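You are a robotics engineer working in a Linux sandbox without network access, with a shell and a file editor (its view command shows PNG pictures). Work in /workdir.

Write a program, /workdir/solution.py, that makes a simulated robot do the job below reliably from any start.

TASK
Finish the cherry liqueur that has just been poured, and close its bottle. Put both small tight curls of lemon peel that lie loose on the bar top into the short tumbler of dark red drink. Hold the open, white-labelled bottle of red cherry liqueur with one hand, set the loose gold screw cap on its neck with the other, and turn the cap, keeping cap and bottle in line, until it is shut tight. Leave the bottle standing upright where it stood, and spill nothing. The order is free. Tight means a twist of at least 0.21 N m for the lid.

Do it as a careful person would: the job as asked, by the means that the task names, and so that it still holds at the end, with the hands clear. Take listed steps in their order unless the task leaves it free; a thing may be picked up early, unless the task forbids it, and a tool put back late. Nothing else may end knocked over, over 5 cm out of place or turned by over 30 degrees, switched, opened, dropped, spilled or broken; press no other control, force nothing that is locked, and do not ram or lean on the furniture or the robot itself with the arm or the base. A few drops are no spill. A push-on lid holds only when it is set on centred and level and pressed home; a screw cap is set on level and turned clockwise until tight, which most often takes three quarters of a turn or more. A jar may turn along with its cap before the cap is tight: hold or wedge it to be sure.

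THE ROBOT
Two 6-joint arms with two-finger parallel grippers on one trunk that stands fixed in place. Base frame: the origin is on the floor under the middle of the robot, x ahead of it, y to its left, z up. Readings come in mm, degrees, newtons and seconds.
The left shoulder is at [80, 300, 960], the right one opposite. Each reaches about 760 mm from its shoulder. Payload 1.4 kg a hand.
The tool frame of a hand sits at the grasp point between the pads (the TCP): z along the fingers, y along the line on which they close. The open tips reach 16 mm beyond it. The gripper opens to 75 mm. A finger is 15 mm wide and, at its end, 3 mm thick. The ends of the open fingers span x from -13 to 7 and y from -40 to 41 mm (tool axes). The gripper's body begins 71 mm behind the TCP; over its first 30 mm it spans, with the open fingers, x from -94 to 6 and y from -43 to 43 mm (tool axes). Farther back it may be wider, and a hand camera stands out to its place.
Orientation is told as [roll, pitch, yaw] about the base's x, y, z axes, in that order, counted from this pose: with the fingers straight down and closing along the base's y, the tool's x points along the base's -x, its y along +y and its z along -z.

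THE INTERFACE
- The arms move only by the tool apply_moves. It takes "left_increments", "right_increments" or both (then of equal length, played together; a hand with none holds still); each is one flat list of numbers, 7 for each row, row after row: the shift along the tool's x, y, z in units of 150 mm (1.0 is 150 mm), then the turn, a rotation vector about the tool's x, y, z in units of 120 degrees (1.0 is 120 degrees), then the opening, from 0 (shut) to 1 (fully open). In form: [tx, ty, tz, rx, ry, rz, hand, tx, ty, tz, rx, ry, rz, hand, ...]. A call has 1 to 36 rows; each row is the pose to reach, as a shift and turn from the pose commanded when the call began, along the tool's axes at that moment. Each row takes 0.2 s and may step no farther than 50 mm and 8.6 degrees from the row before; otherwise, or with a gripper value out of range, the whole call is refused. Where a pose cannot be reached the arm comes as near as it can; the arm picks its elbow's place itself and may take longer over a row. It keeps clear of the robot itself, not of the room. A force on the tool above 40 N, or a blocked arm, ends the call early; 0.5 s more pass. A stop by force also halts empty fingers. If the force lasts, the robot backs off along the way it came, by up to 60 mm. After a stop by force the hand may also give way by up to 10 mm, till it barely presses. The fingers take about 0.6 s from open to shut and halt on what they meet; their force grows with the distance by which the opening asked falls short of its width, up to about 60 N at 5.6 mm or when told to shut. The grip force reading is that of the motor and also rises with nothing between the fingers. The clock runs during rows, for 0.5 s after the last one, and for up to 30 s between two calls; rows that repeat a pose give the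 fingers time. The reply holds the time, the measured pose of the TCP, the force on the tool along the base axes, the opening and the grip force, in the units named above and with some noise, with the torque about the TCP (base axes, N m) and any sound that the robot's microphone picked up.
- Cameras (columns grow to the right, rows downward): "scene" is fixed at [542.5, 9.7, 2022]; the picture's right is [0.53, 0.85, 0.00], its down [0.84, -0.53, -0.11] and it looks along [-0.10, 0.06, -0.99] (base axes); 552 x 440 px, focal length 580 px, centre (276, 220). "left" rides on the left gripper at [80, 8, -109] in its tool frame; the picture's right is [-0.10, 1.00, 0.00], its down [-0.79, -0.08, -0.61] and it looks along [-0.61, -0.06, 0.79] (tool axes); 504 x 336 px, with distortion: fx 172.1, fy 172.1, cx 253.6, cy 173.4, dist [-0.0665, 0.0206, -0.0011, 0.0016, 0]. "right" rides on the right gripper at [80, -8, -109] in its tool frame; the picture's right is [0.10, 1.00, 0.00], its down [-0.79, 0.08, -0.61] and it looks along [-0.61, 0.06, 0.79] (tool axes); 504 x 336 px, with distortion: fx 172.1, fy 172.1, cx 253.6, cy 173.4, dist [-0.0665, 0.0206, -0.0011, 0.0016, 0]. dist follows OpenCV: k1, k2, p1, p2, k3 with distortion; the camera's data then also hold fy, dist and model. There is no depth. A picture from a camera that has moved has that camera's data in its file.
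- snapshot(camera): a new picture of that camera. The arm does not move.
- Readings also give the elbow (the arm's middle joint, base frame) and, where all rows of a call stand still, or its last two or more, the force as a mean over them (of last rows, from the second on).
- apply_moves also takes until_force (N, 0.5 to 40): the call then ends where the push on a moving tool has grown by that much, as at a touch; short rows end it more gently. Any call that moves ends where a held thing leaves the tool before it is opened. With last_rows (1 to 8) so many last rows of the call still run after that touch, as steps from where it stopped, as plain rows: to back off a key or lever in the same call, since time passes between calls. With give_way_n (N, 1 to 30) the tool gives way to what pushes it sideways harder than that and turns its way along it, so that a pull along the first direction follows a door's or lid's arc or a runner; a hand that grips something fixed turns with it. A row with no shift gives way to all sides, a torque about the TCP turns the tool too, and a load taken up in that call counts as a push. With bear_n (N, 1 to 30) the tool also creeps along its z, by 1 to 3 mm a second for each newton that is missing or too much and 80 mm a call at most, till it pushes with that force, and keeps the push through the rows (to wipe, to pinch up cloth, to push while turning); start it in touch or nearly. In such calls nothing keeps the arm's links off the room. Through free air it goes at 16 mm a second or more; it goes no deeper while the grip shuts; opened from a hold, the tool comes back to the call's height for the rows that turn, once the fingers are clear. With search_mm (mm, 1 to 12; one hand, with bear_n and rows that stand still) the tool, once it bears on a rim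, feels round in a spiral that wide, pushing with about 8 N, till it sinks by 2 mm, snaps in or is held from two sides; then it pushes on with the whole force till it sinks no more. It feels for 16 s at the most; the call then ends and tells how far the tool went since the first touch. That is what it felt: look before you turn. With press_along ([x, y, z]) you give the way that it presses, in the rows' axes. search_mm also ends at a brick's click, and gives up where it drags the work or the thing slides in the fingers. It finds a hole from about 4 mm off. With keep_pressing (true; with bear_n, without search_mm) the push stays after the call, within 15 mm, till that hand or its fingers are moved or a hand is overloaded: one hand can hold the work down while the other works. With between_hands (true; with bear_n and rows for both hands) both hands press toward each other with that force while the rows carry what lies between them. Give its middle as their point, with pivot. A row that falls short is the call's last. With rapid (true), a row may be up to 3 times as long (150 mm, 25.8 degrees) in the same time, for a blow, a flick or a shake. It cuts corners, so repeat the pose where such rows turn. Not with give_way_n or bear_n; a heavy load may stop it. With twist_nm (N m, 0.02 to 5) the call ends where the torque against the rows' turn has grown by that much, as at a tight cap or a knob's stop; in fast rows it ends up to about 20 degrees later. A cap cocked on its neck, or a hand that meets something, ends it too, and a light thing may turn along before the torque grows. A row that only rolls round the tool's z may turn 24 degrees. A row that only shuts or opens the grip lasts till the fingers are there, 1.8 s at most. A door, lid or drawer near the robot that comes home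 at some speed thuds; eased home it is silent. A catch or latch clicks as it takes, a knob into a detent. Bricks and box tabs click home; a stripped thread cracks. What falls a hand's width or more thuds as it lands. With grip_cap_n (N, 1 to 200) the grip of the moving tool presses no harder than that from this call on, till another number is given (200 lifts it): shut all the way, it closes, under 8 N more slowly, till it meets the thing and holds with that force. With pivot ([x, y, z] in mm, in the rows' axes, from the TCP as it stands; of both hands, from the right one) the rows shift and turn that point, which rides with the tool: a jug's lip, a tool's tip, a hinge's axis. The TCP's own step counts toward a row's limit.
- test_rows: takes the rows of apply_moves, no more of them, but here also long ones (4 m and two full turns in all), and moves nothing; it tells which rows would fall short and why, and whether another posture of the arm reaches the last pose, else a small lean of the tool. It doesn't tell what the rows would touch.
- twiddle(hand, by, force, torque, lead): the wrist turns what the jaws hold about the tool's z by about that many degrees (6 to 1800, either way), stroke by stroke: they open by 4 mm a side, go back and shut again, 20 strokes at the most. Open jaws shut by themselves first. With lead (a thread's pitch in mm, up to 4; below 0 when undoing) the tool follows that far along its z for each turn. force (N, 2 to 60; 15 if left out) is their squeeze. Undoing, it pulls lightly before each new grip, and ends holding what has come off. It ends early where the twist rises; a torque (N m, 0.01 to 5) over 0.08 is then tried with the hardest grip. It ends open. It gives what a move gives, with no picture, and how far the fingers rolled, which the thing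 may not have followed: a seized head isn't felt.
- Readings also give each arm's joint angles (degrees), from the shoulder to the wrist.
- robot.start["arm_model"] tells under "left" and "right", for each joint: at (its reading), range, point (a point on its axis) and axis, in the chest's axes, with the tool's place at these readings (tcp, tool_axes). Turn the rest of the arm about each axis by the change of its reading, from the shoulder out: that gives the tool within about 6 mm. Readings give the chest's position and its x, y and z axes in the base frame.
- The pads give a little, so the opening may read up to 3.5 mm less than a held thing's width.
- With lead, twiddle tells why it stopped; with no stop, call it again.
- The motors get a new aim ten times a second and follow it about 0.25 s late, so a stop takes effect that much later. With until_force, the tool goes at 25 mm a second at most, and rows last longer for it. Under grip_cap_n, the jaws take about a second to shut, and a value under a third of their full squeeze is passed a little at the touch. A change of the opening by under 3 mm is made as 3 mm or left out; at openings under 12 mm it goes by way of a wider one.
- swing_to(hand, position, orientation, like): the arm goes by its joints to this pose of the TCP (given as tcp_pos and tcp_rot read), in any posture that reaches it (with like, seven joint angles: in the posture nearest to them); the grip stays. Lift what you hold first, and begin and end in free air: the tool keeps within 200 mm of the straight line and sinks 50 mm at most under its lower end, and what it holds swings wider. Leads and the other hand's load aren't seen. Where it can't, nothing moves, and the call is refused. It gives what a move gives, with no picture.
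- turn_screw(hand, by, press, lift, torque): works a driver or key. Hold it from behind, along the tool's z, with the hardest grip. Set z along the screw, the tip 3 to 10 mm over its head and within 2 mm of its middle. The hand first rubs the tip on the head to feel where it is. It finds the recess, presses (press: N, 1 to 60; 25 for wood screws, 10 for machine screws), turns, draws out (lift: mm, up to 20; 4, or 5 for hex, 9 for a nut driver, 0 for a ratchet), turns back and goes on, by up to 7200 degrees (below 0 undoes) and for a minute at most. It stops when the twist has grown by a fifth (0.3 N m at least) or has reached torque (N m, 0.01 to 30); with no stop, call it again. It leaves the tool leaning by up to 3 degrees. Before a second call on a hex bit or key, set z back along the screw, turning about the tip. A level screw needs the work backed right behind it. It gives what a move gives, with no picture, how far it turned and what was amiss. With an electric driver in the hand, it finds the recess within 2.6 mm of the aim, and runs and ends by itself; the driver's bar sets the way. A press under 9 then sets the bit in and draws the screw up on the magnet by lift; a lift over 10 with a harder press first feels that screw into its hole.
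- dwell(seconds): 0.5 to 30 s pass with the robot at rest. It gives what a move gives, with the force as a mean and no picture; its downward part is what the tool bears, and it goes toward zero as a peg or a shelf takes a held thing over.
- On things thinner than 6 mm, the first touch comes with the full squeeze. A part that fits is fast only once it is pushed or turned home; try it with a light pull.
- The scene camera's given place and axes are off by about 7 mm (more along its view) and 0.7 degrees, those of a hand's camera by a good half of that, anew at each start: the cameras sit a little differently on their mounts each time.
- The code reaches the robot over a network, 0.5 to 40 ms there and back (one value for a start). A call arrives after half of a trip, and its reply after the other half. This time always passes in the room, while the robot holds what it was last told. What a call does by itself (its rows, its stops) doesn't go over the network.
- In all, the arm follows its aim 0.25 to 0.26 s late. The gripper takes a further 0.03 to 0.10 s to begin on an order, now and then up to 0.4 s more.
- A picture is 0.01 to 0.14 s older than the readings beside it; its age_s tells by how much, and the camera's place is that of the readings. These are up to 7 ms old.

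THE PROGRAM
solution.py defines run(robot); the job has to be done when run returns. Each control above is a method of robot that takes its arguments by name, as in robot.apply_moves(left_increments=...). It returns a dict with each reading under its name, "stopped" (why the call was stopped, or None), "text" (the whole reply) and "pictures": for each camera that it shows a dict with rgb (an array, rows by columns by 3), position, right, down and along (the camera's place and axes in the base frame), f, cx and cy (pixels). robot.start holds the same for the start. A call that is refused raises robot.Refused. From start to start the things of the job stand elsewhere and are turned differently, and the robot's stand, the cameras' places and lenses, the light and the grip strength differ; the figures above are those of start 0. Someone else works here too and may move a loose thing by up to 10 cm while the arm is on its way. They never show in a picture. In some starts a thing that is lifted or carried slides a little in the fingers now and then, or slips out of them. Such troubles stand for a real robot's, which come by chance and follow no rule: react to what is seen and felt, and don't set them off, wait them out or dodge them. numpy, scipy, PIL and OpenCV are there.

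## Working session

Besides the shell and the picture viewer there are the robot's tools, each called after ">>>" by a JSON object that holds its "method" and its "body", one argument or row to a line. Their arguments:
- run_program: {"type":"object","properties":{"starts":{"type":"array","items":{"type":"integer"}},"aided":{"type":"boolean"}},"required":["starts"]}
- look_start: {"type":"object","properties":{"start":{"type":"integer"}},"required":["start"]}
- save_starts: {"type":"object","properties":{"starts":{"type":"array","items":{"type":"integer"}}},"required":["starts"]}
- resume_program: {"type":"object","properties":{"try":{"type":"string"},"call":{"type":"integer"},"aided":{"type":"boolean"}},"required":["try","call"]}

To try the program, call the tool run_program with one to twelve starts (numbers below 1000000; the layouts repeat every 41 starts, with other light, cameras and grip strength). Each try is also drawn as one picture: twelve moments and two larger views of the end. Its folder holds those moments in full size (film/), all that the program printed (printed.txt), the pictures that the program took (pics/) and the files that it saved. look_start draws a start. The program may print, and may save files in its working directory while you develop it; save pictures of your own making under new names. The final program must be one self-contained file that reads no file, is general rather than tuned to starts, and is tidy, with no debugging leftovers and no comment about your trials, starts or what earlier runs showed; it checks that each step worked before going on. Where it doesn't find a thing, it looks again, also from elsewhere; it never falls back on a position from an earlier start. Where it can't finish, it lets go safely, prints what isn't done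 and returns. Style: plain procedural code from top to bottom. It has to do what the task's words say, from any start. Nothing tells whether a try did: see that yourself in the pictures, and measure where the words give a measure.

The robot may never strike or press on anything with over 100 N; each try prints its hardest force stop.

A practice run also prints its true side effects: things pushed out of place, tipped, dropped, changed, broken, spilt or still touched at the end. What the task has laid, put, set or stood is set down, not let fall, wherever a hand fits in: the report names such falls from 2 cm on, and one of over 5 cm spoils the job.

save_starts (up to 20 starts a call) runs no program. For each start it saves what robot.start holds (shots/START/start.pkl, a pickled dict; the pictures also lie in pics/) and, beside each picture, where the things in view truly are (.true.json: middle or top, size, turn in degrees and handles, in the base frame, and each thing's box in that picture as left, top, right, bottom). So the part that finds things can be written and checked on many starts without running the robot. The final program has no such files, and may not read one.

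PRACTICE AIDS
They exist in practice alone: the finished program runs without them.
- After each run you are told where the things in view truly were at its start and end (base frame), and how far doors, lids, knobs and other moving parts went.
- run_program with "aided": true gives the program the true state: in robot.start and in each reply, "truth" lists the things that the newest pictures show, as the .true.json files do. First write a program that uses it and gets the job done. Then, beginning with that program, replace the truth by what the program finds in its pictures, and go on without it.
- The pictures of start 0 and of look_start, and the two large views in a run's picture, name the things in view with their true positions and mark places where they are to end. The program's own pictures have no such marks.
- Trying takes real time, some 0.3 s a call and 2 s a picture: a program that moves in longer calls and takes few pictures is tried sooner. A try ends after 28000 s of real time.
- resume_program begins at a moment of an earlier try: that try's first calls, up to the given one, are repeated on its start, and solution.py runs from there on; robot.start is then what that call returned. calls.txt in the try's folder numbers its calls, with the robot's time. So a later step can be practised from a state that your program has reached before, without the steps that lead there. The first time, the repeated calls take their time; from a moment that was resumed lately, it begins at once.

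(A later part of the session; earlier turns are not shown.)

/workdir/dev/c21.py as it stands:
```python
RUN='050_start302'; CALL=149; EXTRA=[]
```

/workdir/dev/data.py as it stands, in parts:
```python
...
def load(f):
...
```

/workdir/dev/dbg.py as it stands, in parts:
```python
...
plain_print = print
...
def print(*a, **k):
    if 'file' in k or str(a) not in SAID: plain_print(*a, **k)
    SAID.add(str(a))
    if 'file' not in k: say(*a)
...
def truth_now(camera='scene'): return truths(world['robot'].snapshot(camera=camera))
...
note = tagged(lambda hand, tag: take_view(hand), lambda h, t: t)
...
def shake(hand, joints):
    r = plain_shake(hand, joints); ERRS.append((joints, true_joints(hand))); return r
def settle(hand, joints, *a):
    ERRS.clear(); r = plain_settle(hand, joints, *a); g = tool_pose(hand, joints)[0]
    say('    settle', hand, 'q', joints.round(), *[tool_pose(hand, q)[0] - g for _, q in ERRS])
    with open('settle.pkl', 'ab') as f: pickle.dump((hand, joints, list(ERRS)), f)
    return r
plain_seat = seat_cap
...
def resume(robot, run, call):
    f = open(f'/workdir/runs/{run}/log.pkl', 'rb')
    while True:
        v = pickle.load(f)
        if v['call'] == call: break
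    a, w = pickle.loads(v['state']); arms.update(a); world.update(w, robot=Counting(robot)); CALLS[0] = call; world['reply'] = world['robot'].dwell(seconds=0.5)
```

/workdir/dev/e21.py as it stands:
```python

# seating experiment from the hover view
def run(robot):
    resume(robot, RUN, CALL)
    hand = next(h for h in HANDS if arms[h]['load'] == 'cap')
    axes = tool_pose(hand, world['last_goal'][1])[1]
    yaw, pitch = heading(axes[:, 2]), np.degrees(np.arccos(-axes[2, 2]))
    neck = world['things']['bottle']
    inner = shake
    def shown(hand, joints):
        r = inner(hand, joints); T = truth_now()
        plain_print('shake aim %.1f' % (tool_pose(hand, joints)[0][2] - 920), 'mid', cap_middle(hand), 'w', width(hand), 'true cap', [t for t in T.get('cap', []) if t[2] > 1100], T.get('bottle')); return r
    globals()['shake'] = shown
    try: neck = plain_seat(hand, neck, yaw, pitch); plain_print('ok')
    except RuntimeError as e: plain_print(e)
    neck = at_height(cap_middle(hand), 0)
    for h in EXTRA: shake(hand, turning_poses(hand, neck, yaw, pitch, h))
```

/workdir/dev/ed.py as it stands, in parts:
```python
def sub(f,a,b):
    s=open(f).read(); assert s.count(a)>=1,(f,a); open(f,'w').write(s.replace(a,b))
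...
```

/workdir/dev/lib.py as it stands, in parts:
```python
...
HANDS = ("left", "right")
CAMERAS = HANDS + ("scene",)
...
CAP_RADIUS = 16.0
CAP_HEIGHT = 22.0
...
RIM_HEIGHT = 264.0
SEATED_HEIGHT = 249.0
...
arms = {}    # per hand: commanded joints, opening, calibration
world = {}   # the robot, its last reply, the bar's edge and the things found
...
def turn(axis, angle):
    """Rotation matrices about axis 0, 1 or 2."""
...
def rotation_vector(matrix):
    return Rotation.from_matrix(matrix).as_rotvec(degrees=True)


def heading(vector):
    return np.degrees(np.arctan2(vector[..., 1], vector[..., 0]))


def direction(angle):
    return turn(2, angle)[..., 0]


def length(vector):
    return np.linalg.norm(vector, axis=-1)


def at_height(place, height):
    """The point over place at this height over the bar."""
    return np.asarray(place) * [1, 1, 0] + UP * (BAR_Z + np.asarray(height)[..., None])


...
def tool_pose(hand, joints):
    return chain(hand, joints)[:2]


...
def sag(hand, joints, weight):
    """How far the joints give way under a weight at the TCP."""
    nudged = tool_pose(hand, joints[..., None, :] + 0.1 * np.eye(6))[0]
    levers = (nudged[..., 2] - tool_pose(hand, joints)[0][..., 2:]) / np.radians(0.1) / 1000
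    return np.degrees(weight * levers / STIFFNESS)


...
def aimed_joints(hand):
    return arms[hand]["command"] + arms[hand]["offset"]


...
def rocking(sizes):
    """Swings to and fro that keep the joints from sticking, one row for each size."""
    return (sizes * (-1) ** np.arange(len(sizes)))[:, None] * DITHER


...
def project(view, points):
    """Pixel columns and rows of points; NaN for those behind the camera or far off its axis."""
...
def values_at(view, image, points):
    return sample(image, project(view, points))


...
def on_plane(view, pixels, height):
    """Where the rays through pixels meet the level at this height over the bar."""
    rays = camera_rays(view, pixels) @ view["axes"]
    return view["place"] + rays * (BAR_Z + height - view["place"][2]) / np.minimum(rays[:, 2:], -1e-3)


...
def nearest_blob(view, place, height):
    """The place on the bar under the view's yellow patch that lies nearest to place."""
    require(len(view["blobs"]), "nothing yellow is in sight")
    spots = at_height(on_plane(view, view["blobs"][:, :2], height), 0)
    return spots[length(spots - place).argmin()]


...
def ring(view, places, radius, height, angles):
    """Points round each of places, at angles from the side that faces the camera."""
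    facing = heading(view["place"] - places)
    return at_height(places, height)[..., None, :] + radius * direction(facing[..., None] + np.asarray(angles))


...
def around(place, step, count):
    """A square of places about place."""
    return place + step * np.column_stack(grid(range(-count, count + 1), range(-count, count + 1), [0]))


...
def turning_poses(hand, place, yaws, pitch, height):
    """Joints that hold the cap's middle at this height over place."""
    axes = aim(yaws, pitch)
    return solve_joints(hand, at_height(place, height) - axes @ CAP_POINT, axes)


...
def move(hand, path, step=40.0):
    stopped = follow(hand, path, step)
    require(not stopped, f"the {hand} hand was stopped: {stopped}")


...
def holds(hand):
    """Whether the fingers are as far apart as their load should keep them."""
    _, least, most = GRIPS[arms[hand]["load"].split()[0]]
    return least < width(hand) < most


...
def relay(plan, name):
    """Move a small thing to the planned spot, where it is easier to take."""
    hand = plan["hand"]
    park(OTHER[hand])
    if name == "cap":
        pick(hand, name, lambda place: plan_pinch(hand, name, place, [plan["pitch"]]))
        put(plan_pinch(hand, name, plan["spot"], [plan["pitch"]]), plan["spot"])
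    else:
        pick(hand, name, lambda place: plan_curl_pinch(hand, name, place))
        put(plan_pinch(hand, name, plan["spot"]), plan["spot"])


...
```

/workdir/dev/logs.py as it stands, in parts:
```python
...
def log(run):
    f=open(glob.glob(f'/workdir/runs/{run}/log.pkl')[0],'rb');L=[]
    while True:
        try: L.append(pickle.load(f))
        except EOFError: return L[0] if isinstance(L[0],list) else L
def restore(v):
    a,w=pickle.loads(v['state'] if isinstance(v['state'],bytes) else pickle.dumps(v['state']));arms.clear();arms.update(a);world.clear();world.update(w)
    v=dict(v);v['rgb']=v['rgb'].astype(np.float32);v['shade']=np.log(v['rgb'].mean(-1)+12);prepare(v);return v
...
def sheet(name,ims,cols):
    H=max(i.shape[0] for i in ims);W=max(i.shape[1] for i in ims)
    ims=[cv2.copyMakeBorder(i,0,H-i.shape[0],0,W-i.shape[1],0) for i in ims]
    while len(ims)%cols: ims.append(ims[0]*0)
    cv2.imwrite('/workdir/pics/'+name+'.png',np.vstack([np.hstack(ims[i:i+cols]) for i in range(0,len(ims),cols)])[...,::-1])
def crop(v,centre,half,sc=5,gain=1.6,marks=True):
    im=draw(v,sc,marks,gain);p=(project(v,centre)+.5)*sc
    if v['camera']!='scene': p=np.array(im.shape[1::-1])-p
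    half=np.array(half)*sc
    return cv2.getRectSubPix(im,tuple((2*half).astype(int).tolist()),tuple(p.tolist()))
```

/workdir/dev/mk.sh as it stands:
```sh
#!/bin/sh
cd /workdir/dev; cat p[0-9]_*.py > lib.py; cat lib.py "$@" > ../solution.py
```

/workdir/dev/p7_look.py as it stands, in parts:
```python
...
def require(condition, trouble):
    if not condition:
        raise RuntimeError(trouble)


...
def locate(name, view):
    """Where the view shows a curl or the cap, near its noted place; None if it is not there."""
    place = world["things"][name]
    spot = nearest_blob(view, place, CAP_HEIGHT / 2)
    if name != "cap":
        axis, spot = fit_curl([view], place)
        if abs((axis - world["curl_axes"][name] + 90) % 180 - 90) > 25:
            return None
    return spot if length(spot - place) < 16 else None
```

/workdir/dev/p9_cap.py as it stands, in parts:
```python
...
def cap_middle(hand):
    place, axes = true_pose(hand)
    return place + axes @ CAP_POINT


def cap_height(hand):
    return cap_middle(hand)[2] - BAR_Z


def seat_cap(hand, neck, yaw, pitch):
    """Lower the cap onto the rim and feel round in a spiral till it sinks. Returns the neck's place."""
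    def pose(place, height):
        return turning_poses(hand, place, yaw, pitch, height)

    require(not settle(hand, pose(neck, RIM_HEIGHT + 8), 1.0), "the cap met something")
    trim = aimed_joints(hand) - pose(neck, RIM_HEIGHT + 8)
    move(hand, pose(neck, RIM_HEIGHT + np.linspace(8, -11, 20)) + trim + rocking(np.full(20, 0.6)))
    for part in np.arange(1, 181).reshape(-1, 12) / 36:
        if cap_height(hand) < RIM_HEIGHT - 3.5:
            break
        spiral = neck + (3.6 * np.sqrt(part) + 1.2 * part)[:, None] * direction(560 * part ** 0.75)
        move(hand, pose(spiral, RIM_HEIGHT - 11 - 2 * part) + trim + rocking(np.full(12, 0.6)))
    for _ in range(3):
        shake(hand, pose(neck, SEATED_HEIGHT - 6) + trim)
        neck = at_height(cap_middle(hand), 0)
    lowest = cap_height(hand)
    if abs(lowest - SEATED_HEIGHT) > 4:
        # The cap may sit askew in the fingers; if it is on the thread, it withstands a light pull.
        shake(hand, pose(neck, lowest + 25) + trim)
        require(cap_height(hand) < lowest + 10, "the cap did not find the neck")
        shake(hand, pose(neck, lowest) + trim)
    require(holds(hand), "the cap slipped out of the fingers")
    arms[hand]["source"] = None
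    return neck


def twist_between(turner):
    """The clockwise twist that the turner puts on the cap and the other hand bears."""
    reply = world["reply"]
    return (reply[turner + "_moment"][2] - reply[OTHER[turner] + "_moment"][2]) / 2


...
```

```bash
cd /workdir/dev; grep -l search_mm e*.py old/* 2>/dev/null; grep -h "hover" ../runs/050_start{304,308,310}/detail.txt; cat > e22.py <<'E'

# all views at hover
def run(robot):
    resume(robot, RUN, CALL)
    for c in CAMERAS: note(c, 'hover')
E
echo "RUN='050_start302'; CALL=149" > c22.py; sh mk.sh dbg.py e22.py c22.py; cat p5_*.py
```

```text
[148 306] hover
[165 344] hover
[197 387] hover


# ------------------------------------------------------------ finding things

def on_plane(view, pixels, height):
    """Where the rays through pixels meet the level at this height over the bar."""
    rays = camera_rays(view, pixels) @ view["axes"]
    return view["place"] + rays * (BAR_Z + height - view["place"][2]) / np.minimum(rays[:, 2:], -1e-3)


def yellow_mask(view):
    """Yellow and golden pixels, with the white glints next to them."""
    red, green, blue = np.moveaxis(cv2.GaussianBlur(view["rgb"], (0, 0), 0.6), -1, 0)
    yellow = np.minimum(red, 1.25 * green) - blue
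    mask = (yellow > 0.2 * red + 7) & (green > 0.66 * red)
    mask &= yellow > 0.25 * cv2.dilate(yellow, np.ones((5, 5)))
    ground = cv2.medianBlur(green.astype(np.uint8), 31).astype(np.float32)
    glint = (green > 1.6 * ground + 20) & (yellow > -5) & (cv2.dilate(mask.astype(np.uint8), np.ones((7, 7))) > 0)
    return cv2.morphologyEx((mask | glint).astype(np.uint8), cv2.MORPH_CLOSE, np.ones((3, 3)))


def yellow_blobs(view):
    """Middle column and row, and size in pixels, of each yellow patch that is wholly in sight."""
    count, labels = cv2.connectedComponents(cv2.dilate(view["yellow"], None))
    hidden = np.pad(~view["seen"][1:-1, 1:-1], 1, constant_values=True)
    blobs = []
    for label in np.setdiff1d(np.arange(1, count), labels[hidden]):
        pixels = np.argwhere((labels == label) & (view["yellow"] > 0))[:, ::-1].astype(np.float32)
        if len(pixels) > 6:
            middle, sides, _ = cv2.minAreaRect(pixels)
            blobs.append([*middle, max(sides) + 1])
    return np.reshape(blobs, (-1, 3))


def nearest_blob(view, place, height):
    """The place on the bar under the view's yellow patch that lies nearest to place."""
    require(len(view["blobs"]), "nothing yellow is in sight")
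    spots = at_height(on_plane(view, view["blobs"][:, :2], height), 0)
    return spots[length(spots - place).argmin()]


def in_sight(view, points):
    return sample(view["seen"].astype(np.float32), project(view, points)) > 0.9


def behind_bottle(view, places, margin):
    """Whether the bottle stands within margin of the line from the camera to each of places."""
    line = at_height(places, 12)[..., None, :]
    line = line + np.linspace(0, 1, 30)[:, None] ** 1.5 * (view["place"] - line)
    return thing_distance("bottle", world["things"]["bottle"], line).min(-1) < margin


def in_glass(view, pixel):
    """Whether a pixel shows the bottle or the drink, once their places are known."""
    if "tumbler" not in world["things"]:
        return False
    afloat = length((on_plane(view, pixel, DRINK_HEIGHT)[0] - world["things"]["tumbler"])[:2]) < 40
    return afloat or behind_bottle(view, on_plane(view, pixel, 12)[0], 0)


def yellow_things(views, tolerance=9.0):
    """Places of the small yellow things on the dark strip, each with the views that show it."""
    origins, rays, owners = [], [], []
    for index, view in enumerate(views):
        for blob in view["blobs"]:
            offset = on_plane(view, blob[:2], 9)[0] - view["place"]
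            size = blob[2] * (offset @ view["axes"][2]) / view["lens"][0, 0]
            on_strip = -15 < depth_on_bar(view["place"] + offset) < STRIP_DEPTH + 30
            if on_strip and 11 < size < 62 and not in_glass(view, blob[:2]):
                origins.append(view["place"])
                rays.append(offset)
                owners.append(index)
    origins, rays, owners = np.reshape(origins, (-1, 3)), np.reshape(rays, (-1, 3)), np.array(owners)
    found = []
    while len(rays):
        ranges = length(rays)
        across = (np.eye(3) - rays[:, :, None] * rays[:, None] / ranges[:, None, None] ** 2)
        across = across / np.minimum(tolerance * (0.7 + ranges / 1000), 1.5 * tolerance)[:, None, None]

        def support(place):
            return length(np.einsum("nij,nj->ni", across, place - origins)) < 1

        place = max(origins + rays, key=lambda guess: support(guess).sum())
        for _ in range(3):
            near = support(place)
            misses = np.einsum("nij,nj->ni", across[near], origins[near] - place)
            place = place + np.append(np.linalg.lstsq(across[near, :, :2].reshape(-1, 2), misses.ravel())[0], 0)
        found.append((place, np.unique(owners[near])))
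        origins, rays, owners = origins[~near], rays[~near], owners[~near]
    return found


def ring(view, places, radius, height, angles):
    """Points round each of places, at angles from the side that faces the camera."""
    facing = heading(view["place"] - places)
    return at_height(places, height)[..., None, :] + radius * direction(facing[..., None] + np.asarray(angles))


def cap_likeness(place, views):
    """How much of a cap's outline the yellow thing at place fills; a curl fills about half."""
    shares = []
    for view in views:
        points = np.vstack([ring(view, place, 13, 21, np.arange(0, 360, 30)),
                            ring(view, place, 14, 9, np.arange(-75, 76, 25))])
        shares.append(np.nanmean(np.append(values_at(view, view["yellow"].astype(np.float32), points), 0)))
    return np.median(shares)


def cap_on_neck(views, bottle):
    """Whether most views show gold at the top of the bottle."""
    shares = []
    for view in views:
        points = np.vstack([ring(view, bottle, 15, height, np.arange(-60, 61, 20)) for height in (241, 247, 253)])
        if in_sight(view, points).all():
            shares.append(values_at(view, view["yellow"].astype(np.float32), points).mean())
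    return bool(shares) and np.median(shares) > 0.3


def peel_afloat(views, tumbler):
    """Whether a view shows yellow on the drink."""
    points = around(at_height(tumbler, DRINK_HEIGHT + 2), 3, 7)
    shares = [values_at(view, view["yellow"].astype(np.float32), points).mean() for view in views
              if in_sight(view, points).all() and not behind_bottle(view, tumbler, 35)]
    return max(shares, default=0) > 0.1


def fit_curl(views, place):
    """Heading of the axis of the curl near place, and its middle as the first view shows it."""
    along, across = grid(np.linspace(-1, 1, 25), (-1, 0, 1))
    winding = np.radians(-260 * along)
    ribbon = np.column_stack([12.5 * along + 2.5 * across * (1 - 0.4 * along ** 2),
                              7 * np.sin(winding), CURL_RADIUS + 7 * np.cos(winding)])
    angles = np.arange(0, 180, 5.0)
    ribbons = ribbon @ np.swapaxes(turn(2, angles), 1, 2)
    middles, scores = [], []
    for view in views:
        spot = nearest_blob(view, place, CURL_RADIUS)
        middles.append(around(spot, 1, 5))
        yellow = cv2.GaussianBlur(view["yellow"].astype(np.float32), (0, 0), 0.8)
        scores.append(np.nan_to_num(values_at(view, yellow, middles[-1][:, None, None] + ribbons)).mean(-1))
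    best = np.sum(np.max(scores, 1), 0).argmax()
    return angles[best], middles[0][scores[0][:, best].argmax()]


def band_score(name, view, places):
    """How well the view shows the bottle's red foot or the tumbler's dark drink at places; NaN if hidden."""
    if name == "bottle":
        image, radius, height, under = view["redness"], 35.0, 9, (44, 0)
    else:
        image, radius, height, under = view["darkness"], 34.0, 20, (40, 5)
    arc = np.arange(-60, 61, 20)
    inside = values_at(view, image, ring(view, places, radius - 1, height, arc))
    flanks = values_at(view, image, ring(view, places, radius - 3, height, (-70, 70)))
    ahead = values_at(view, image, ring(view, places, *under, arc))
    beside = values_at(view, image, ring(view, places, radius + 7, height, (-80, 80)))
    front = np.clip((inside - ahead) / 0.25, -1, 1).mean(-1)
    sides = np.clip((flanks - beside) / 0.25, -1, 1)
    score = (front + np.minimum(front, sides.min(-1)) + 0.5 * np.minimum(front, sides.max(-1))) / 2.5
    if name == "bottle":
        return score
    strip = values_at(view, image, strip_places(30, STRIP_DEPTH - 15))
    darker = np.median(inside, -1) - np.median(np.append(strip[np.isfinite(strip)], 0))
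    return np.where(behind_bottle(view, places, 12), np.nan, np.minimum(score, 0.5 + darker / 0.3))


def outline_strengths(name, view, places):
    """Strength of the picture's edges along the outline of the thing at places; NaN where hidden."""
    def side(profile, heights, angle):
        return np.concatenate([ring(view, places, np.interp(h, *profile.T), h, [angle]) for h in heights], -2)

    if name == "bottle":
        steps = [side(BOTTLE_PROFILE, np.linspace(5, 110, 12), angle) for angle in (-83, 83)]
        steps.append(ring(view, places, 35, 3, np.arange(-75, 76, 15)))
        ridges = []
    else:
        steps = [ring(view, places, 33, DRINK_HEIGHT, np.arange(0, 360, 20)),
                 ring(view, places, 33, 14.5, np.arange(-60, 61, 15))]
        ridges = [side(TUMBLER_PROFILE, np.linspace(30, 88, 8), angle) for angle in (-83, 83)]
        ridges.append(ring(view, places, 38.5, TUMBLER_HEIGHT, np.arange(0, 360, 15)))
    strengths = []
    for index, line in enumerate(steps + ridges):
        pixels = project(view, line)
        along = np.gradient(pixels, axis=-2)
        normal = 1.2 * along[..., ::-1] * [1, -1] / (length(along)[..., None] + 1e-6)
        before, on, after = (sample(view["tones"], pixels + k * normal) for k in (-1, 0, 1))
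        contrast = length(after - before) if index < len(steps) else length(2 * on - before - after)
        strengths.append(np.minimum(contrast / 0.5, 1))
    return np.concatenate(strengths, -1)


def around(place, step, count):
    """A square of places about place."""
    return place + step * np.column_stack(grid(range(-count, count + 1), range(-count, count + 1), [0]))


def glass_evidence(name, views, place):
    """How much the views speak for the bottle or tumbler being at place; under 0, against it."""
    evidence = 0.0
    for view in views:
        spots = around(place, 2, 3)
        strengths, band = outline_strengths(name, view, spots), band_score(name, view, spots)
        seen = np.isfinite(strengths).mean()
        if seen > 0.4 and np.isfinite(band).all():
            scores = 2 * np.nansum(strengths, -1) / np.isfinite(strengths).sum(-1) + np.clip(band, 0, 1)
            evidence += seen * (scores.max() - GLASS_SCORE[name])
    return evidence


def find_glass(name, views, places):
    """The likeliest place of the bottle or tumbler, searched from places."""
    def band(spots):
        scores = np.array([band_score(name, view, spots) for view in views])
        return np.nansum(np.maximum(scores, -0.1), 0) / np.maximum(np.isfinite(scores).sum(0), 0.4 * len(views))

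    def fit(spots):
        outlines = np.nan_to_num([outline_strengths(name, view, spots) for view in views], nan=0.15)
        return band(spots) + 2 * outlines.mean((0, 2)) - unlikely(spots)

    def unlikely(spots):
        return 0.01 * np.clip(depth_on_bar(spots) - STRIP_DEPTH - 10, 0, 30)

    spots = places[np.argsort(unlikely(places) - band(places))[:60]]
    for step in (1.5, 0.4):
        spots = around(spots[fit(spots).argmax()], step, 5)
    return spots[fit(spots).argmax()]


def strip_places(step=7.0, deepest=STRIP_DEPTH + 55):
    normal = direction(world["bar_heading"])
    depth, across = grid(np.arange(25, deepest, step), np.arange(-650, 750, step))
    return BAR_Z * UP + (world["bar_edge"] + depth)[:, None] * normal + across[:, None] * np.cross(UP, normal)


def prepare(view):
    """Add to a view what the searches look at."""
    view["seen"] = unhidden(view)
    view["edges"] = straight_edges(view)
    view["yellow"] = yellow_mask(view)
    view["blobs"] = yellow_blobs(view)
    rgb = np.where(view["seen"][..., None], view["rgb"], np.nan).astype(np.float32)
    view["tones"] = np.log(rgb + 12)
    view["darkness"] = -view["tones"].mean(-1)
    red, green, blue = np.moveaxis(view["tones"], -1, 0)
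    view["redness"] = red - green - np.maximum(green - blue, 0)
```

>>> {"method": "resume_program", "body": {
  "try": "050_start302",
  "call": 149,
  "aided": true
}}

```text
start 302: the program ran to its end; ended at 304 s after 4 calls; force stops 0; side effects: liqueur bottle is still touched; liqueur bottle/cap is still touched; picture: runs/052_start302/film.png
truly, at the start (base frame, mm): lemon twist middle [443.0, -173.0, 928.0], turned 49.0 degrees; tumbler middle [610.0, -13.0, 966.0], turned 14.0 degrees; lemon twist middle [522.0, 31.0, 928.0], turned -163.0 degrees; liqueur bottle middle [608.0, 242.0, 1046.0], turned 32.0 degrees; lid middle [500.0, 250.0, 931.0], turned 90.0 degrees; middle bar drawer middle [553.0, -200.0, 771.0], slid to 0.0 (shut 0.0, open 320.0); left bar drawer middle [553.0, 490.0, 771.0], slid to 0.0 (shut 0.0, open 320.0); lemon juice bottle middle [720.0, -406.0, 1014.0], turned 100.0 degrees; lemon juice bottle stopper middle [721.0, -370.0, 1029.0], turned to -157.3 degrees (shut 0.0, open 180.0)
truly, at the end (base frame, mm): tumbler middle [610.0, -13.0, 966.0], turned 14.0 degrees; liqueur bottle middle [608.0, 242.0, 1047.0], turned 32.0 degrees; lid middle [613.0, 242.0, 1200.0], turned 92.0 degrees; lemon reamer middle [755.0, 325.0, 951.0], turned -90.0 degrees; lemon middle [865.0, 194.0, 953.0]; empty swing-top bottle lever middle [738.0, 534.0, 1068.0], turned to -0.0 degrees (shut 0.0, open 135.0); empty swing-top bottle stopper middle [745.0, 534.0, 1113.0], turned to 0.0 degrees (shut 0.0, open 180.0); empty swing-top bottle bail middle [745.0, 534.0, 1093.0], turned to -0.0 degrees (shut 0.0, open 170.0); lemon dish middle [880.0, 170.0, 939.0], turned 90.0 degrees; lemon middle [888.0,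 145.0, 951.0]; empty swing-top bottle middle [745.0, 534.0, 1014.0], turned -90.0 degrees; left bar drawer middle [553.0, 490.0, 771.0], slid to 0.0 (shut 0.0, open 320.0); lemon half middle [995.0, 355.0, 951.0], turned 90.0 degrees
truly, parts that move: middle bar drawer slides from 0 (shut) to 320 (open) mm: 0 at the start, 0 to 0 on the way, 0 at the end; left bar drawer slides from 0 (shut) to 320 (open) mm: 0 at the start, 0 to 0 on the way, 0 at the end; lemon juice bottle stopper turns from 0 (shut) to 180 (open) degrees: -157.3 at the start, -157.3 to -157.3 on the way, -157.3 at the end; empty swing-top bottle lever turns from 0 (shut) to 135 (open) degrees: -0 at the start, -0 to -0 on the way, -0 at the end; empty swing-top bottle stopper turns from 0 (shut) to 180 (open) degrees: 0 at the start, 0 to 0 on the way, 0 at the end; empty swing-top bottle bail turns from 0 (shut) to 170 (open) degrees: -0 at the start, -0 to -0 on the way, -0 at the end
```

```bash
cd /workdir/dev; cat > t54.py <<'E'
from logs import *
ims=[]
for r in sys.argv[1:]:
    for v in log(r):
        if v['tag'] in ('hover',):
            v=restore(v); 
            c=at_height(world['things']['bottle'],255)
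            ims.append(crop(v,c,(60,60),sc=4,gain=1.3,marks=False) if v['camera']!='scene' else crop(v,c,(30,30),sc=8,gain=1.3,marks=False))
sheet('a',ims,3)
E
python3 t54.py 052_start302
```

```text
(no output)
```

View /workdir/pics/a.png

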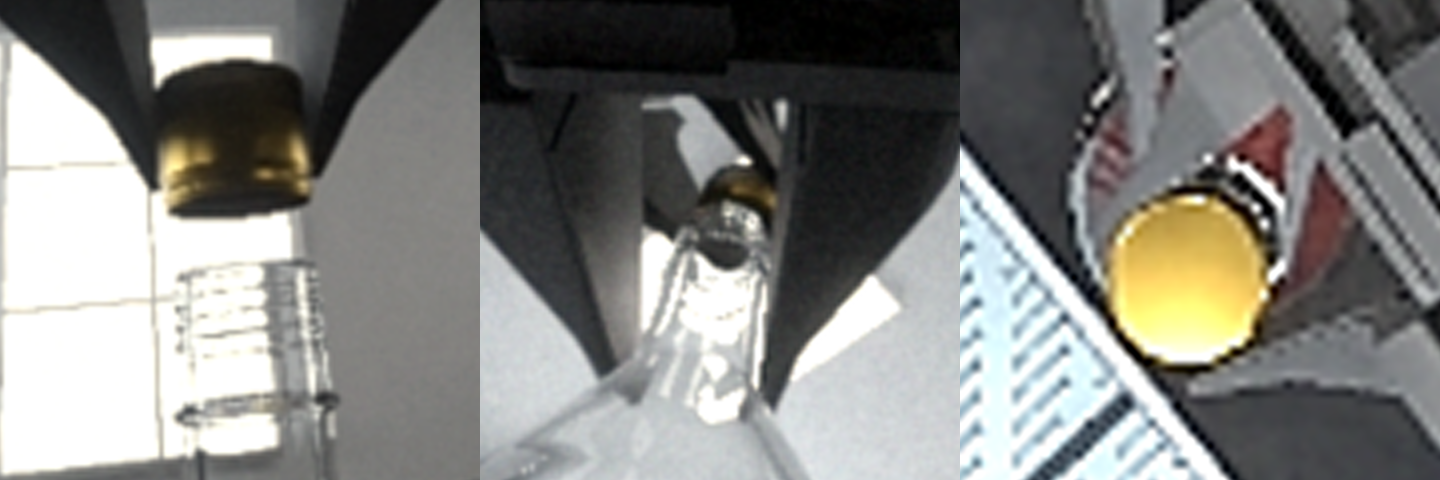

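```bash
cd /workdir/dev; cat > t55.py <<'E'
from logs import *
for r in ['050_start302','050_start304','050_start306','050_start308','050_start310','050_start311','050_start312','050_start305']:
    for v in log(r):
        if v['tag'] in ('hover',):
            v=restore(v); hand=v['camera']; q=v['arms'][hand]+arms[hand]['offset']
            p,a=tool_pose(hand,q); p2,a2=tool_pose(hand,q-sag(hand,q,1.0))
            h=heading(a[:,2]); d=(p2-p)@turn(2,h)
            print(r,hand,q.round(),'yaw %.0f pitch %.0f'%(h,np.degrees(np.arccos(-a[2,2]))),'per N',d, 'tilt',length(rotation_vector(a.T@a2)).round(2))
E
python3 t55.py; echo "RUN='050_start302'; CALL=223; EXTRA=[]" > c21.py; sh mk.sh dbg.py e21.py c21.py
```

```text
050_start302 left [ 5. 17. 62. 29. 90. -0.] yaw -5 pitch 72 per N [-0.8 -0.  -9.8] tilt 1.77
050_start302 left [-1. 20. 58. 33. 64. -9.] yaw -26 pitch 72 per N [-0.7  0.  -9. ] tilt 1.67
050_start302 left [ -6.  29.  42.  44.  47. -18.] yaw -41 pitch 72 per N [-0.4  0.5 -7.6] tilt 1.49
050_start304 left [27.  9. 81. 10. 90.  0.] yaw -26 pitch 80 per N [ -0.5  -0.  -10.7] tilt 1.86
050_start306 left [25. 36. 42. 22. 90. -0.] yaw -25 pitch 80 per N [  0.    0.  -11.8] tilt 1.91
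050_start308 left [28.  9. 80. 11. 90. -0.] yaw -28 pitch 80 per N [ -0.4  -0.  -10.6] tilt 1.85
050_start310 left [23. 19. 69. 13. 90. -0.] yaw -23 pitch 80 per N [ -0.3  -0.  -11.2] tilt 1.88
050_start311 left [17.  6. 84. 10. 90. -0.] yaw -17 pitch 80 per N [ -0.5  -0.  -10.5] tilt 1.85
050_start312 left [  2. -15.  97.  27.  90.  -0.] yaw -2 pitch 72 per N [-1.3  0.  -8.3] tilt 1.67
050_start305 left [21. 11. 79. 10. 90. -0.] yaw -21 pitch 80 per N [ -0.5  -0.  -10.8] tilt 1.86
```

>>> {"method": "resume_program", "body": {
  "try": "050_start302",
  "call": 223,
  "aided": true
}}

```text
start 302: the program ran to its end; ended at 528 s after 24 calls; force stops 0; side effects: liqueur bottle is still touched; liqueur bottle/cap is still touched; picture: runs/053_start302/film.png
truly, at the start (base frame, mm): lemon twist middle [443.0, -173.0, 928.0], turned 49.0 degrees; tumbler middle [610.0, -13.0, 966.0], turned 14.0 degrees; lemon twist middle [522.0, 31.0, 928.0], turned -163.0 degrees; liqueur bottle middle [608.0, 242.0, 1046.0], turned 32.0 degrees; lid middle [500.0, 250.0, 931.0], turned 90.0 degrees; middle bar drawer middle [553.0, -200.0, 771.0], slid to 0.0 (shut 0.0, open 320.0); left bar drawer middle [553.0, 490.0, 771.0], slid to 0.0 (shut 0.0, open 320.0); lemon juice bottle middle [720.0, -406.0, 1014.0], turned 100.0 degrees; lemon juice bottle stopper middle [721.0, -370.0, 1029.0], turned to -157.3 degrees (shut 0.0, open 180.0)
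truly, at the end (base frame, mm): tumbler middle [610.0, -13.0, 966.0], turned 14.0 degrees; liqueur bottle middle [608.0, 241.0, 1047.0], turned 32.0 degrees; lid middle [609.0, 241.0, 1169.0], turned 76.0 degrees; lemon reamer middle [755.0, 325.0, 951.0], turned -90.0 degrees; lemon middle [865.0, 194.0, 953.0]; lemon dish middle [880.0, 170.0, 939.0], turned 90.0 degrees; lemon middle [888.0, 145.0, 951.0]; left bar drawer middle [553.0, 490.0, 771.0], slid to 0.0 (shut 0.0, open 320.0)
truly, parts that move: middle bar drawer slides from 0 (shut) to 320 (open) mm: 0 at the start, 0 to 0 on the way, 0 at the end; left bar drawer slides from 0 (shut) to 320 (open) mm: 0 at the start, 0 to 0 on the way, 0 at the end; lemon juice bottle stopper turns from 0 (shut) to 180 (open) degrees: -157.3 at the start, -157.3 to -157.3 on the way, -157.3 at the end; empty swing-top bottle lever turns from 0 (shut) to 135 (open) degrees: -0 at the start, -0 to -0 on the way, -0 at the end; empty swing-top bottle stopper turns from 0 (shut) to 180 (open) degrees: 0 at the start, 0 to 0 on the way, 0 at the end; empty swing-top bottle bail turns from 0 (shut) to 170 (open) degrees: -0 at the start, -0 to -0 on the way, -0 at the end; lemon juice bottle bail turns from 0 (shut) to 170 (open) degrees: 168.1 at the start, 168.1 to 168.1 on the way, 168.1 at the end; lemon juice bottle lever turns from 0 (shut) to 135 (open) degrees: 24.3 at the start, 24.3 to 24.3 on the way, 24.3 at the end
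shake aim 272.6 mid [ 609.1  241.2 1188.7] w 30.7 true cap [array([ 611.,  241., 1189.,   76.,    1.])] [array([ 608.,  242., 1046.,   32.,    0.])]
shake aim 274.6 mid [ 611.8  240.3 1188.3] w 30.7 true cap [array([ 614.,  240., 1188.,   76.,    1.])] [array([ 608.,  242., 1046.,   32.,    0.])]
shake aim 276.8 mid [ 610.   240.1 1192.5] w 30.7 true cap [array([ 612.,  241., 1193.,   75.,    0.])] [array([ 608.,  242., 1046.,   32.,    0.])]
shake aim 247.8 mid [ 607.9  240.1 1168.1] w 30.7 true cap [array([ 610.,  240., 1169.,   75.,    1.])] [array([ 609.,  241., 1047.,   32.,    1.])]
shake aim 247.8 mid [ 607.4  240.7 1168.3] w 30.7 true cap [array([ 609.,  240., 1169.,   76.,    0.])] [array([ 609.,  241., 1047.,   32.,    0.])]
shake aim 247.8 mid [ 606.4  241.  1167.9] w 30.7 true cap [array([ 609.,  241., 1169.,   76.,    0.])] [array([ 608.,  241., 1047.,   32.,    0.])]
ok
```

```bash
cd /workdir/dev; cat > t56.py <<'E'
import json,glob,re,ast,numpy as np
np.set_printoptions(suppress=True,precision=1)
NAMES = {'liqueur bottle': 'bottle', 'tumbler': 'tumbler', 'lid': 'cap', 'lemon twist': 'curl'}
E={}
for d in sorted(glob.glob('../runs/0[3-9]*_start*/detail.txt')):
    s=int(re.search(r'start(\d+)',d).group(1)); 
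    T={}
    for f in glob.glob(f'../shots/{s%41}/pics/*.true.json'):
        for t in json.load(open(f))['things']:
            if t['name'] in NAMES: T.setdefault(NAMES[t['name']],set()).add(tuple(t['centre'][:2]))
    L=[l for l in open(d) if 'found {' in l]
    if not L or not L[0].startswith('[3'): continue
    F=ast.literal_eval(L[0][L[0].index('{'):L[0].index('}')+1])
    if max(abs(v[2]) if len(v)>2 else 0 for v in F.values())<900: continue
    for n,v in F.items():
        e=min((np.array(v[:2])-t for t in T.get(n.split()[0],[(0,0)])),key=np.linalg.norm)
        if np.linalg.norm(e)<15: E.setdefault(n.split()[0],[]).append(e)
    for l in open(d):
        m=re.search(r'locate cap \w+ err (\[.*?\]) old (\[.*?\])',l)
        if m:
            a,b=[np.array(x[1:-1].split(),float)[:2] for x in m.groups()]
            e=min((a-t for t in T.get('cap',[(0,0)])),key=np.linalg.norm)
            if np.linalg.norm(e)<15: E.setdefault('locate first',[]).append(e)
            else: E.setdefault('locate relayed',[]).append(a-b)
for n,e in E.items(): print(n,len(e),np.mean(e,0),np.std(e,0))
E
python3 t56.py
```

```text
bottle 56 [ 0.6 -0.8] [2.1 1.5]
tumbler 56 [-1.5 -0.8] [2.1 2. ]
cap 54 [2.5 0.5] [1.5 1.6]
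curl 110 [-0.  -0.3] [1.7 1.7]
locate first 54 [-2.8 -0.4] [2.2 1.6]
locate relayed 62 [ 0.3 -0.6] [3.2 1.4]
```

```bash
cd /workdir/dev; cat > t57.py <<'E'
from logs import *
import json,re,os
NAMES = {'liqueur bottle': 'bottle', 'tumbler': 'tumbler', 'lid': 'cap', 'lemon twist': 'curl'}
out=[]
for d in sorted(glob.glob('../runs/0[3-9]*_start*/detail.txt')):
    s=int(re.search(r'start(\d+)',d).group(1)); r=d.split('/')[2]
    if int(r[:3]) not in (37,43,44,48,50): continue
    T=[t['centre'] for f in glob.glob(f'../shots/{s%41}/pics/*.true.json') for t in json.load(open(f))['things'] if t['name']=='lid']
    calls=[int(l[1:].split()[0]) for l in open(d) if 'locate cap' in l]
    for v in log(r):
        if v['call'] in calls:
            v['cap']=np.array(T[0]) if T and v['call']==calls[0] else None; v['run']=r; out.append(v)
pickle.dump(out,open('capviews.pkl','wb')); print(len(out))
E
python3 t57.py; cat > t58.py <<'E'
from logs import *
V=pickle.load(open('capviews.pkl','rb')); ims=[]
for v in V[3::5][:24]:
    v=restore(v); c=at_height(world['things']['cap'],11)
    a=crop(v,c,(28,28),sc=3,gain=1.3,marks=False)
    w=dict(v); w['rgb']=v['rgb']*0.6+v['yellow'][...,None]*np.array([0,0,160.]); b=crop(w,c,(28,28),sc=3,gain=1.3,marks=False)
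    ims.append(np.hstack([a,b]))
sheet('a',ims,4)
E
python3 t58.py
```

```text
117
```

View /workdir/pics/a.png

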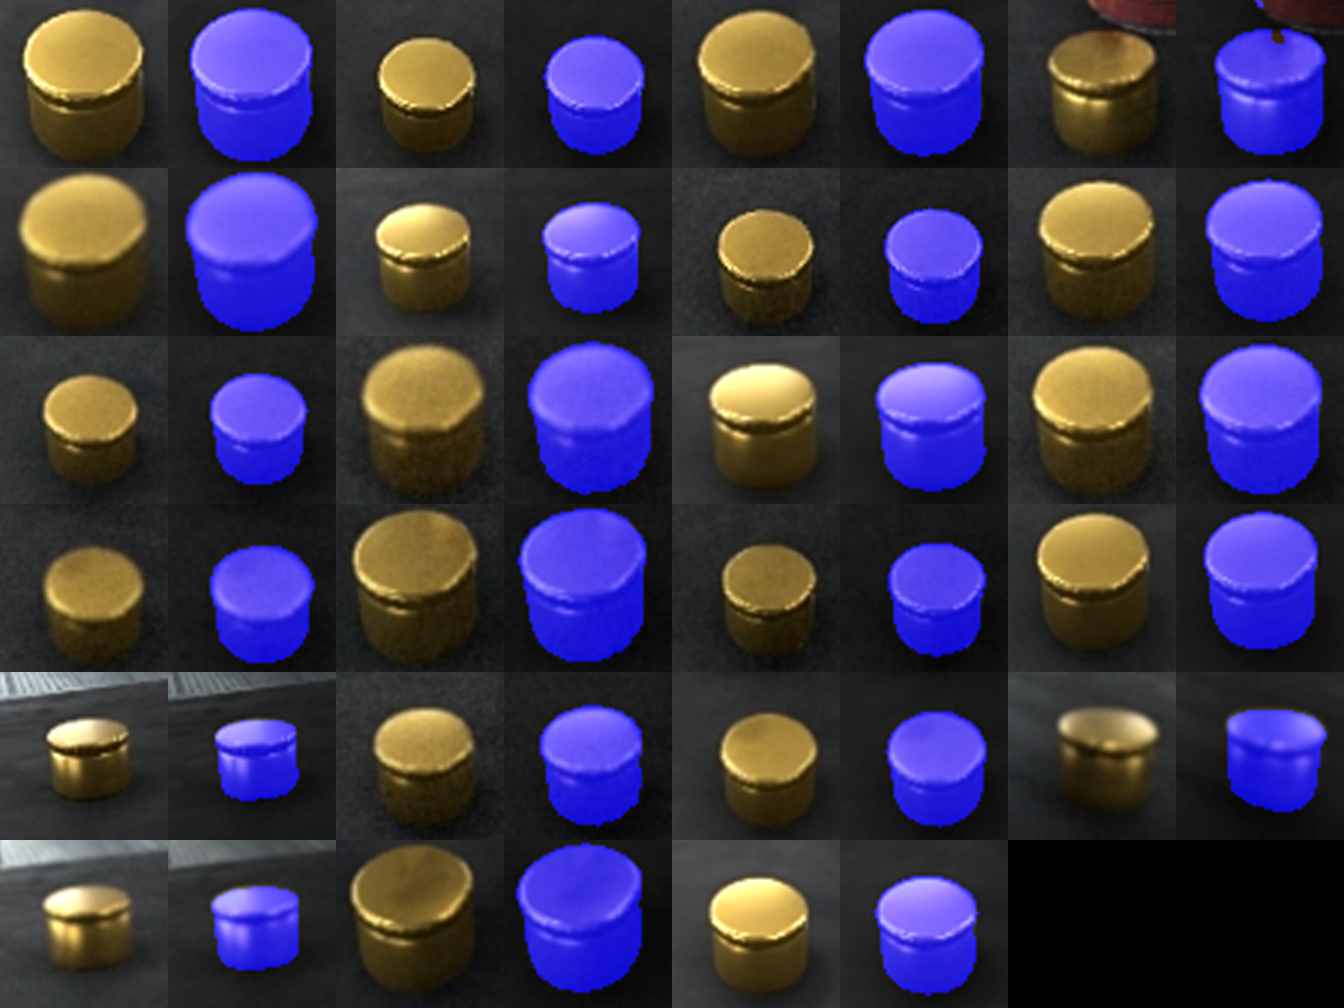

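```bash
cd /workdir/dev; cat > t58.py <<'E'
from logs import *
V=pickle.load(open('capviews.pkl','rb')); R=[]
for v in V:
    v=restore(v); p=world['things']['cap']
    s=nearest_blob(v,p,11)
    # synthetic silhouette at s
    px=project(v,np.vstack([ring(v,s,16,h,np.arange(0,360,10)) for h in (0,22)])).astype(np.float32)
    m,sides,_=cv2.minAreaRect(px); syn=at_height(on_plane(v,m,11)[0],0)
    # fit by top/bottom extents
    spots=around(s,0.5,12); Y=cv2.GaussianBlur(v['yellow'].astype(np.float32),(0,0),1.0)
    def outline(r,dh): return np.concatenate([ring(v,spots,r,22+dh,np.arange(90,271,15)),ring(v,spots,r,-dh,np.arange(-90,91,15))],1)
    sc=(values_at(v,Y,outline(15,-0.7))-values_at(v,Y,outline(17,0.7))).mean(1); f=spots[np.nanargmax(sc)]
    h=heading(s-v['place']); d=v['place']-s
    R.append([*((syn-s)@turn(2,h))[:2],*((f-s)@turn(2,h))[:2],np.degrees(np.arctan2(d[2],length(d[:2]))),length(d),*(((s-v['cap'])@turn(2,h))[:2] if v['cap'] is not None else [np.nan]*2)])
R=np.array(R); print(np.nanmean(R,0),np.nanstd(R,0))
for lo,hi in ((0,30),(30,42),(42,50),(50,90)):
    k=(R[:,4]>=lo)&(R[:,4]<hi); print(lo,k.sum(),np.isfinite(R[k,6]).sum(),np.nanmean(R[k],0),np.nanstd(R[k],0))
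E
python3 t58.py
```

```text
[ -2.    0.2   2.8  -0.4  43.5 175.   -2.7  -1.1] [ 0.6  0.3  1.   0.5  6.9 16.2  2.5  1.1]
0 10 6 [ -3.2  -0.1   4.7   0.1  25.7 192.6  -4.3  -2.1] [0.1 0.2 0.7 0.7 1.9 8.6 1.4 1.5]
30 19 11 [ -2.4   0.1   3.1  -0.4  37.3 181.7  -3.9  -1. ] [ 0.6  0.3  0.9  0.6  1.9 19.4  1.3  0.8]
42 78 27 [ -1.9   0.3   2.6  -0.5  46.4 170.1  -2.2  -1. ] [ 0.3  0.3  0.7  0.4  2.  14.3  2.9  0.8]
50 10 10 [ -1.2  -0.1   1.8  -0.2  51.1 183.6  -1.6  -0.8] [0.  0.4 0.4 0.4 0.9 4.9 1.5 1.2]
```

```bash
cd /workdir/dev; cp -r p[0-9]_*.py old/ 2>/dev/null; mkdir -p v050; cp p[0-9]_*.py v050/; cat ed.py; cat > x.py <<'E'
from ed import *
sub('p5_find.py','''def band_score(name, view, places):''','''def fit_cap(view, place):
    """Where the cap's outline best fits the yellow patch near place."""
    spots = around(nearest_blob(view, place, CAP_HEIGHT / 2), 0.5, 14)
    yellow = cv2.GaussianBlur(view["yellow"].astype(np.float32), (0, 0), 1.0)

    def share(margin):
        top = ring(view, spots, CAP_RADIUS + margin, CAP_HEIGHT + 0.7 * margin, np.arange(90, 271, 15))
        foot = ring(view, spots, CAP_RADIUS + margin, -0.7 * margin, np.arange(-90, 91, 15))
        return np.nan_to_num(values_at(view, yellow, np.concatenate([top, foot], 1))).mean(1)

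    return spots[(share(-1) - share(1)).argmax()]


def band_score(name, view, places):''')
sub('p7_look.py','''    spot = nearest_blob(view, place, CAP_HEIGHT / 2)
    if name != "cap":
''','''    if name == "cap":
        spot = fit_cap(view, place)
    else:
''')
s=open('p9_cap.py').read()
a=s.index('def seat_cap'); b=s.index('def twist_between')
s=s[:a]+'''def press_home(hand, pose):
    """Press the cap down where it is, and tell whether it has gone onto the thread."""
    for _ in range(3):
        shake(hand, pose(cap_middle(hand), SEATED_HEIGHT - 6))
    place, lowest = cap_middle(hand), cap_height(hand)
    if abs(lowest - SEATED_HEIGHT) <= 4:
        return True
    # The cap may have slid in the fingers; if it is on the thread, it withstands a light pull.
    shake(hand, pose(place, lowest + 25))
    caught = cap_height(hand) < lowest + 10
    shake(hand, pose(place, lowest - 2))
    return caught


def seat_cap(hand, neck, yaw, pitch):
    """Lower the cap onto the rim and feel round in a spiral till it sinks. Returns the neck's place."""
    def pose(place, height):
        return turning_poses(hand, place, yaw, pitch, height) + trim

    above = turning_poses(hand, neck, yaw, pitch, RIM_HEIGHT + 8)
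    require(not settle(hand, above, 1.0), "the cap met something")
    trim = aimed_joints(hand) - above
    move(hand, pose(neck, RIM_HEIGHT + np.linspace(8, -11, 20)) + rocking(np.full(20, 0.6)))
    rim = RIM_HEIGHT
    for part in np.arange(1, 181).reshape(-1, 12) / 36:
        height = cap_height(hand)
        if height < rim - 3.5:
            if press_home(hand, pose):
                break
            rim = height
        spiral = neck + (3.6 * np.sqrt(part) + 1.2 * part)[:, None] * direction(560 * part ** 0.75)
        move(hand, pose(spiral, rim - 11 - 2 * part) + rocking(np.full(12, 0.6)))
    else:
        require(press_home(hand, pose), "the cap did not find the neck")
    require(holds(hand), "the cap slipped out of the fingers")
    arms[hand]["source"] = None
    return at_height(cap_middle(hand), 0)


'''+s[b:]
open('p9_cap.py','w').write(s)
E
python3 x.py; echo "RUN='050_start302'; CALL=149; EXTRA=[]" > c21.py; sh mk.sh dbg.py e21.py c21.py; python3 lint.py
```

```text
def sub(f,a,b):
    s=open(f).read(); assert s.count(a)>=1,(f,a); open(f,'w').write(s.replace(a,b))
def block(f,a,b,new):
    s=open(f).read();i=s.index(a);j=s.index(b,i) if b else len(s);open(f,'w').write(s[:i]+new+s[j:])
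unused function run
undefined set()
long [] lines 1722
```

>>> {"method": "resume_program", "body": {
  "try": "050_start302",
  "call": 149,
  "aided": true
}}

```text
start 302: the program ran to its end; ended at 384 s after 38 calls; force stops 0; side effects: liqueur bottle is still touched; liqueur bottle/cap is still touched; picture: runs/054_start302/film.png
truly, at the start (base frame, mm): lemon twist middle [443.0, -173.0, 928.0], turned 49.0 degrees; tumbler middle [610.0, -13.0, 966.0], turned 14.0 degrees; lemon twist middle [522.0, 31.0, 928.0], turned -163.0 degrees; liqueur bottle middle [608.0, 242.0, 1046.0], turned 32.0 degrees; lid middle [500.0, 250.0, 931.0], turned 90.0 degrees; middle bar drawer middle [553.0, -200.0, 771.0], slid to 0.0 (shut 0.0, open 320.0); left bar drawer middle [553.0, 490.0, 771.0], slid to 0.0 (shut 0.0, open 320.0); lemon juice bottle middle [720.0, -406.0, 1014.0], turned 100.0 degrees; lemon juice bottle stopper middle [721.0, -370.0, 1029.0], turned to -157.3 degrees (shut 0.0, open 180.0)
truly, at the end (base frame, mm): tumbler middle [610.0, -13.0, 966.0], turned 14.0 degrees; liqueur bottle middle [608.0, 242.0, 1047.0], turned 32.0 degrees; lid middle [608.0, 242.0, 1169.0], turned 95.0 degrees; lemon reamer middle [755.0, 325.0, 951.0], turned -90.0 degrees; lemon middle [865.0, 194.0, 953.0]; empty swing-top bottle lever middle [738.0, 534.0, 1068.0], turned to -0.0 degrees (shut 0.0, open 135.0); empty swing-top bottle stopper middle [745.0, 534.0, 1113.0], turned to 0.0 degrees (shut 0.0, open 180.0); empty swing-top bottle bail middle [745.0, 534.0, 1093.0], turned to -0.0 degrees (shut 0.0, open 170.0); lemon dish middle [880.0, 170.0, 939.0], turned 90.0 degrees; lemon middle [888.0, 145.0, 951.0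]; empty swing-top bottle middle [745.0, 534.0, 1014.0], turned -90.0 degrees; left bar drawer middle [553.0, 490.0, 771.0], slid to 0.0 (shut 0.0, open 320.0); lemon half middle [995.0, 355.0, 951.0], turned 90.0 degrees
truly, parts that move: middle bar drawer slides from 0 (shut) to 320 (open) mm: 0 at the start, 0 to 0 on the way, 0 at the end; left bar drawer slides from 0 (shut) to 320 (open) mm: 0 at the start, 0 to 0 on the way, 0 at the end; lemon juice bottle stopper turns from 0 (shut) to 180 (open) degrees: -157.3 at the start, -157.3 to -157.3 on the way, -157.3 at the end; empty swing-top bottle lever turns from 0 (shut) to 135 (open) degrees: -0 at the start, -0 to -0 on the way, -0 at the end; empty swing-top bottle stopper turns from 0 (shut) to 180 (open) degrees: 0 at the start, 0 to 0 on the way, 0 at the end; empty swing-top bottle bail turns from 0 (shut) to 170 (open) degrees: -0 at the start, -0 to -0 on the way, -0 at the end
shake aim 272.6 mid [ 613.2  241.6 1188.3] w 30.7 true cap [array([ 614.,  243., 1192.,   94.,    1.])] [array([ 608.,  242., 1047.,   32.,    0.])]
shake aim 274.8 mid [ 612.   241.3 1191.7] w 30.7 true cap [array([ 612.,  242., 1195.,   94.,    0.])] [array([ 608.,  242., 1047.,   32.,    0.])]
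shake aim 275.0 mid [ 612.9  241.5 1191. ] w 30.7 true cap [array([ 614.,  243., 1194.,   95.,    0.])] [array([ 608.,  242., 1047.,   32.,    0.])]
shake aim 246.0 mid [ 620.6  239.4 1180. ] w 30.7 true cap [array([ 621.,  240., 1185.,   94.,    3.])] [array([ 608.,  242., 1046.,   32.,    0.])]
shake aim 246.0 mid [ 622.1  240.5 1180.1] w 30.7 true cap [array([ 623.,  241., 1185.,   95.,    3.])] [array([ 608.,  242., 1046.,   32.,    0.])]
shake aim 246.0 mid [ 624.4  241.  1180.2] w 30.7 true cap [array([ 625.,  242., 1185.,   94.,    3.])] [array([ 608.,  242., 1046.,   32.,    0.])]
shake aim 288.1 mid [ 625.3  241.2 1203.9] w 30.7 true cap [array([ 625.,  242., 1207.,   94.,    0.])] [array([ 608.,  242., 1047.,   32.,    0.])]
shake aim 261.2 mid [ 625.  241. 1180.] w 30.7 true cap [array([ 625.,  242., 1184.,   94.,    1.])] [array([ 608.,  242., 1046.,   32.,    0.])]
shake aim 246.0 mid [ 609.1  240.  1164.8] w 30.7 true cap [array([ 610.,  241., 1169.,   95.,    0.])] [array([ 609.,  241., 1047.,   32.,    0.])]
shake aim 246.0 mid [ 608.3  239.5 1165. ] w 30.7 true cap [array([ 609.,  241., 1169.,   95.,    0.])] [array([ 609.,  241., 1047.,   32.,    0.])]
shake aim 246.0 mid [ 608.3  240.6 1164.8] w 30.7 true cap [array([ 609.,  241., 1169.,   96.,    0.])] [array([ 608.,  241., 1047.,   32.,    0.])]
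shake aim 272.8 mid [ 607.9  241.4 1174.3] w 30.7 true cap [array([ 609.,  242., 1177.,   96.,    1.])] [array([ 608.,  242., 1047.,   32.,    0.])]
shake aim 245.9 mid [ 607.6  241.2 1164.8] w 30.7 true cap [array([ 608.,  242., 1169.,   95.,    0.])] [array([ 608.,  242., 1047.,   32.,    0.])]
ok
```

```bash
cd /workdir/dev; grep -c . ../runs/054_start302/calls.txt; tail -12 ../runs/054_start302/calls.txt; cat > e23.py <<'E'

# pull experiment on the seated cap
def run(robot):
    resume(robot, RUN, CALL)
    hand = next(h for h in HANDS if arms[h]['load'] == 'cap')
    axes = tool_pose(hand, world['last_goal'][1])[1]
    yaw, pitch = heading(axes[:, 2]), np.degrees(np.arccos(-axes[2, 2]))
    plain_seat(hand, world['things']['bottle'], yaw, pitch)
    neck = cap_middle(hand)
    for h in EXTRA:
        shake(hand, turning_poses(hand, neck, yaw, pitch, h)); T = truth_now()
        plain_print('aim', h, 'mid', cap_middle(hand), 'F', world['reply'][hand + '_force'], 'true cap', [t for t in T.get('cap', []) if t[2] > 1100], T.get('bottle'))
E
echo "RUN='050_start302'; CALL=149; EXTRA=[243, 260, 270, 270, 243, 280, 280, 243, 295, 295]" > c21.py; sh mk.sh dbg.py e23.py c21.py
```

```text
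187
176 363.0 s apply_moves
177 365.9 s apply_moves
178 369.5 s apply_moves
179 369.5 s snapshot
180 373.2 s apply_moves
181 373.2 s snapshot
182 376.8 s apply_moves
183 376.8 s snapshot
184 380.3 s apply_moves
185 380.3 s snapshot
186 383.8 s apply_moves
187 383.9 s snapshot
```

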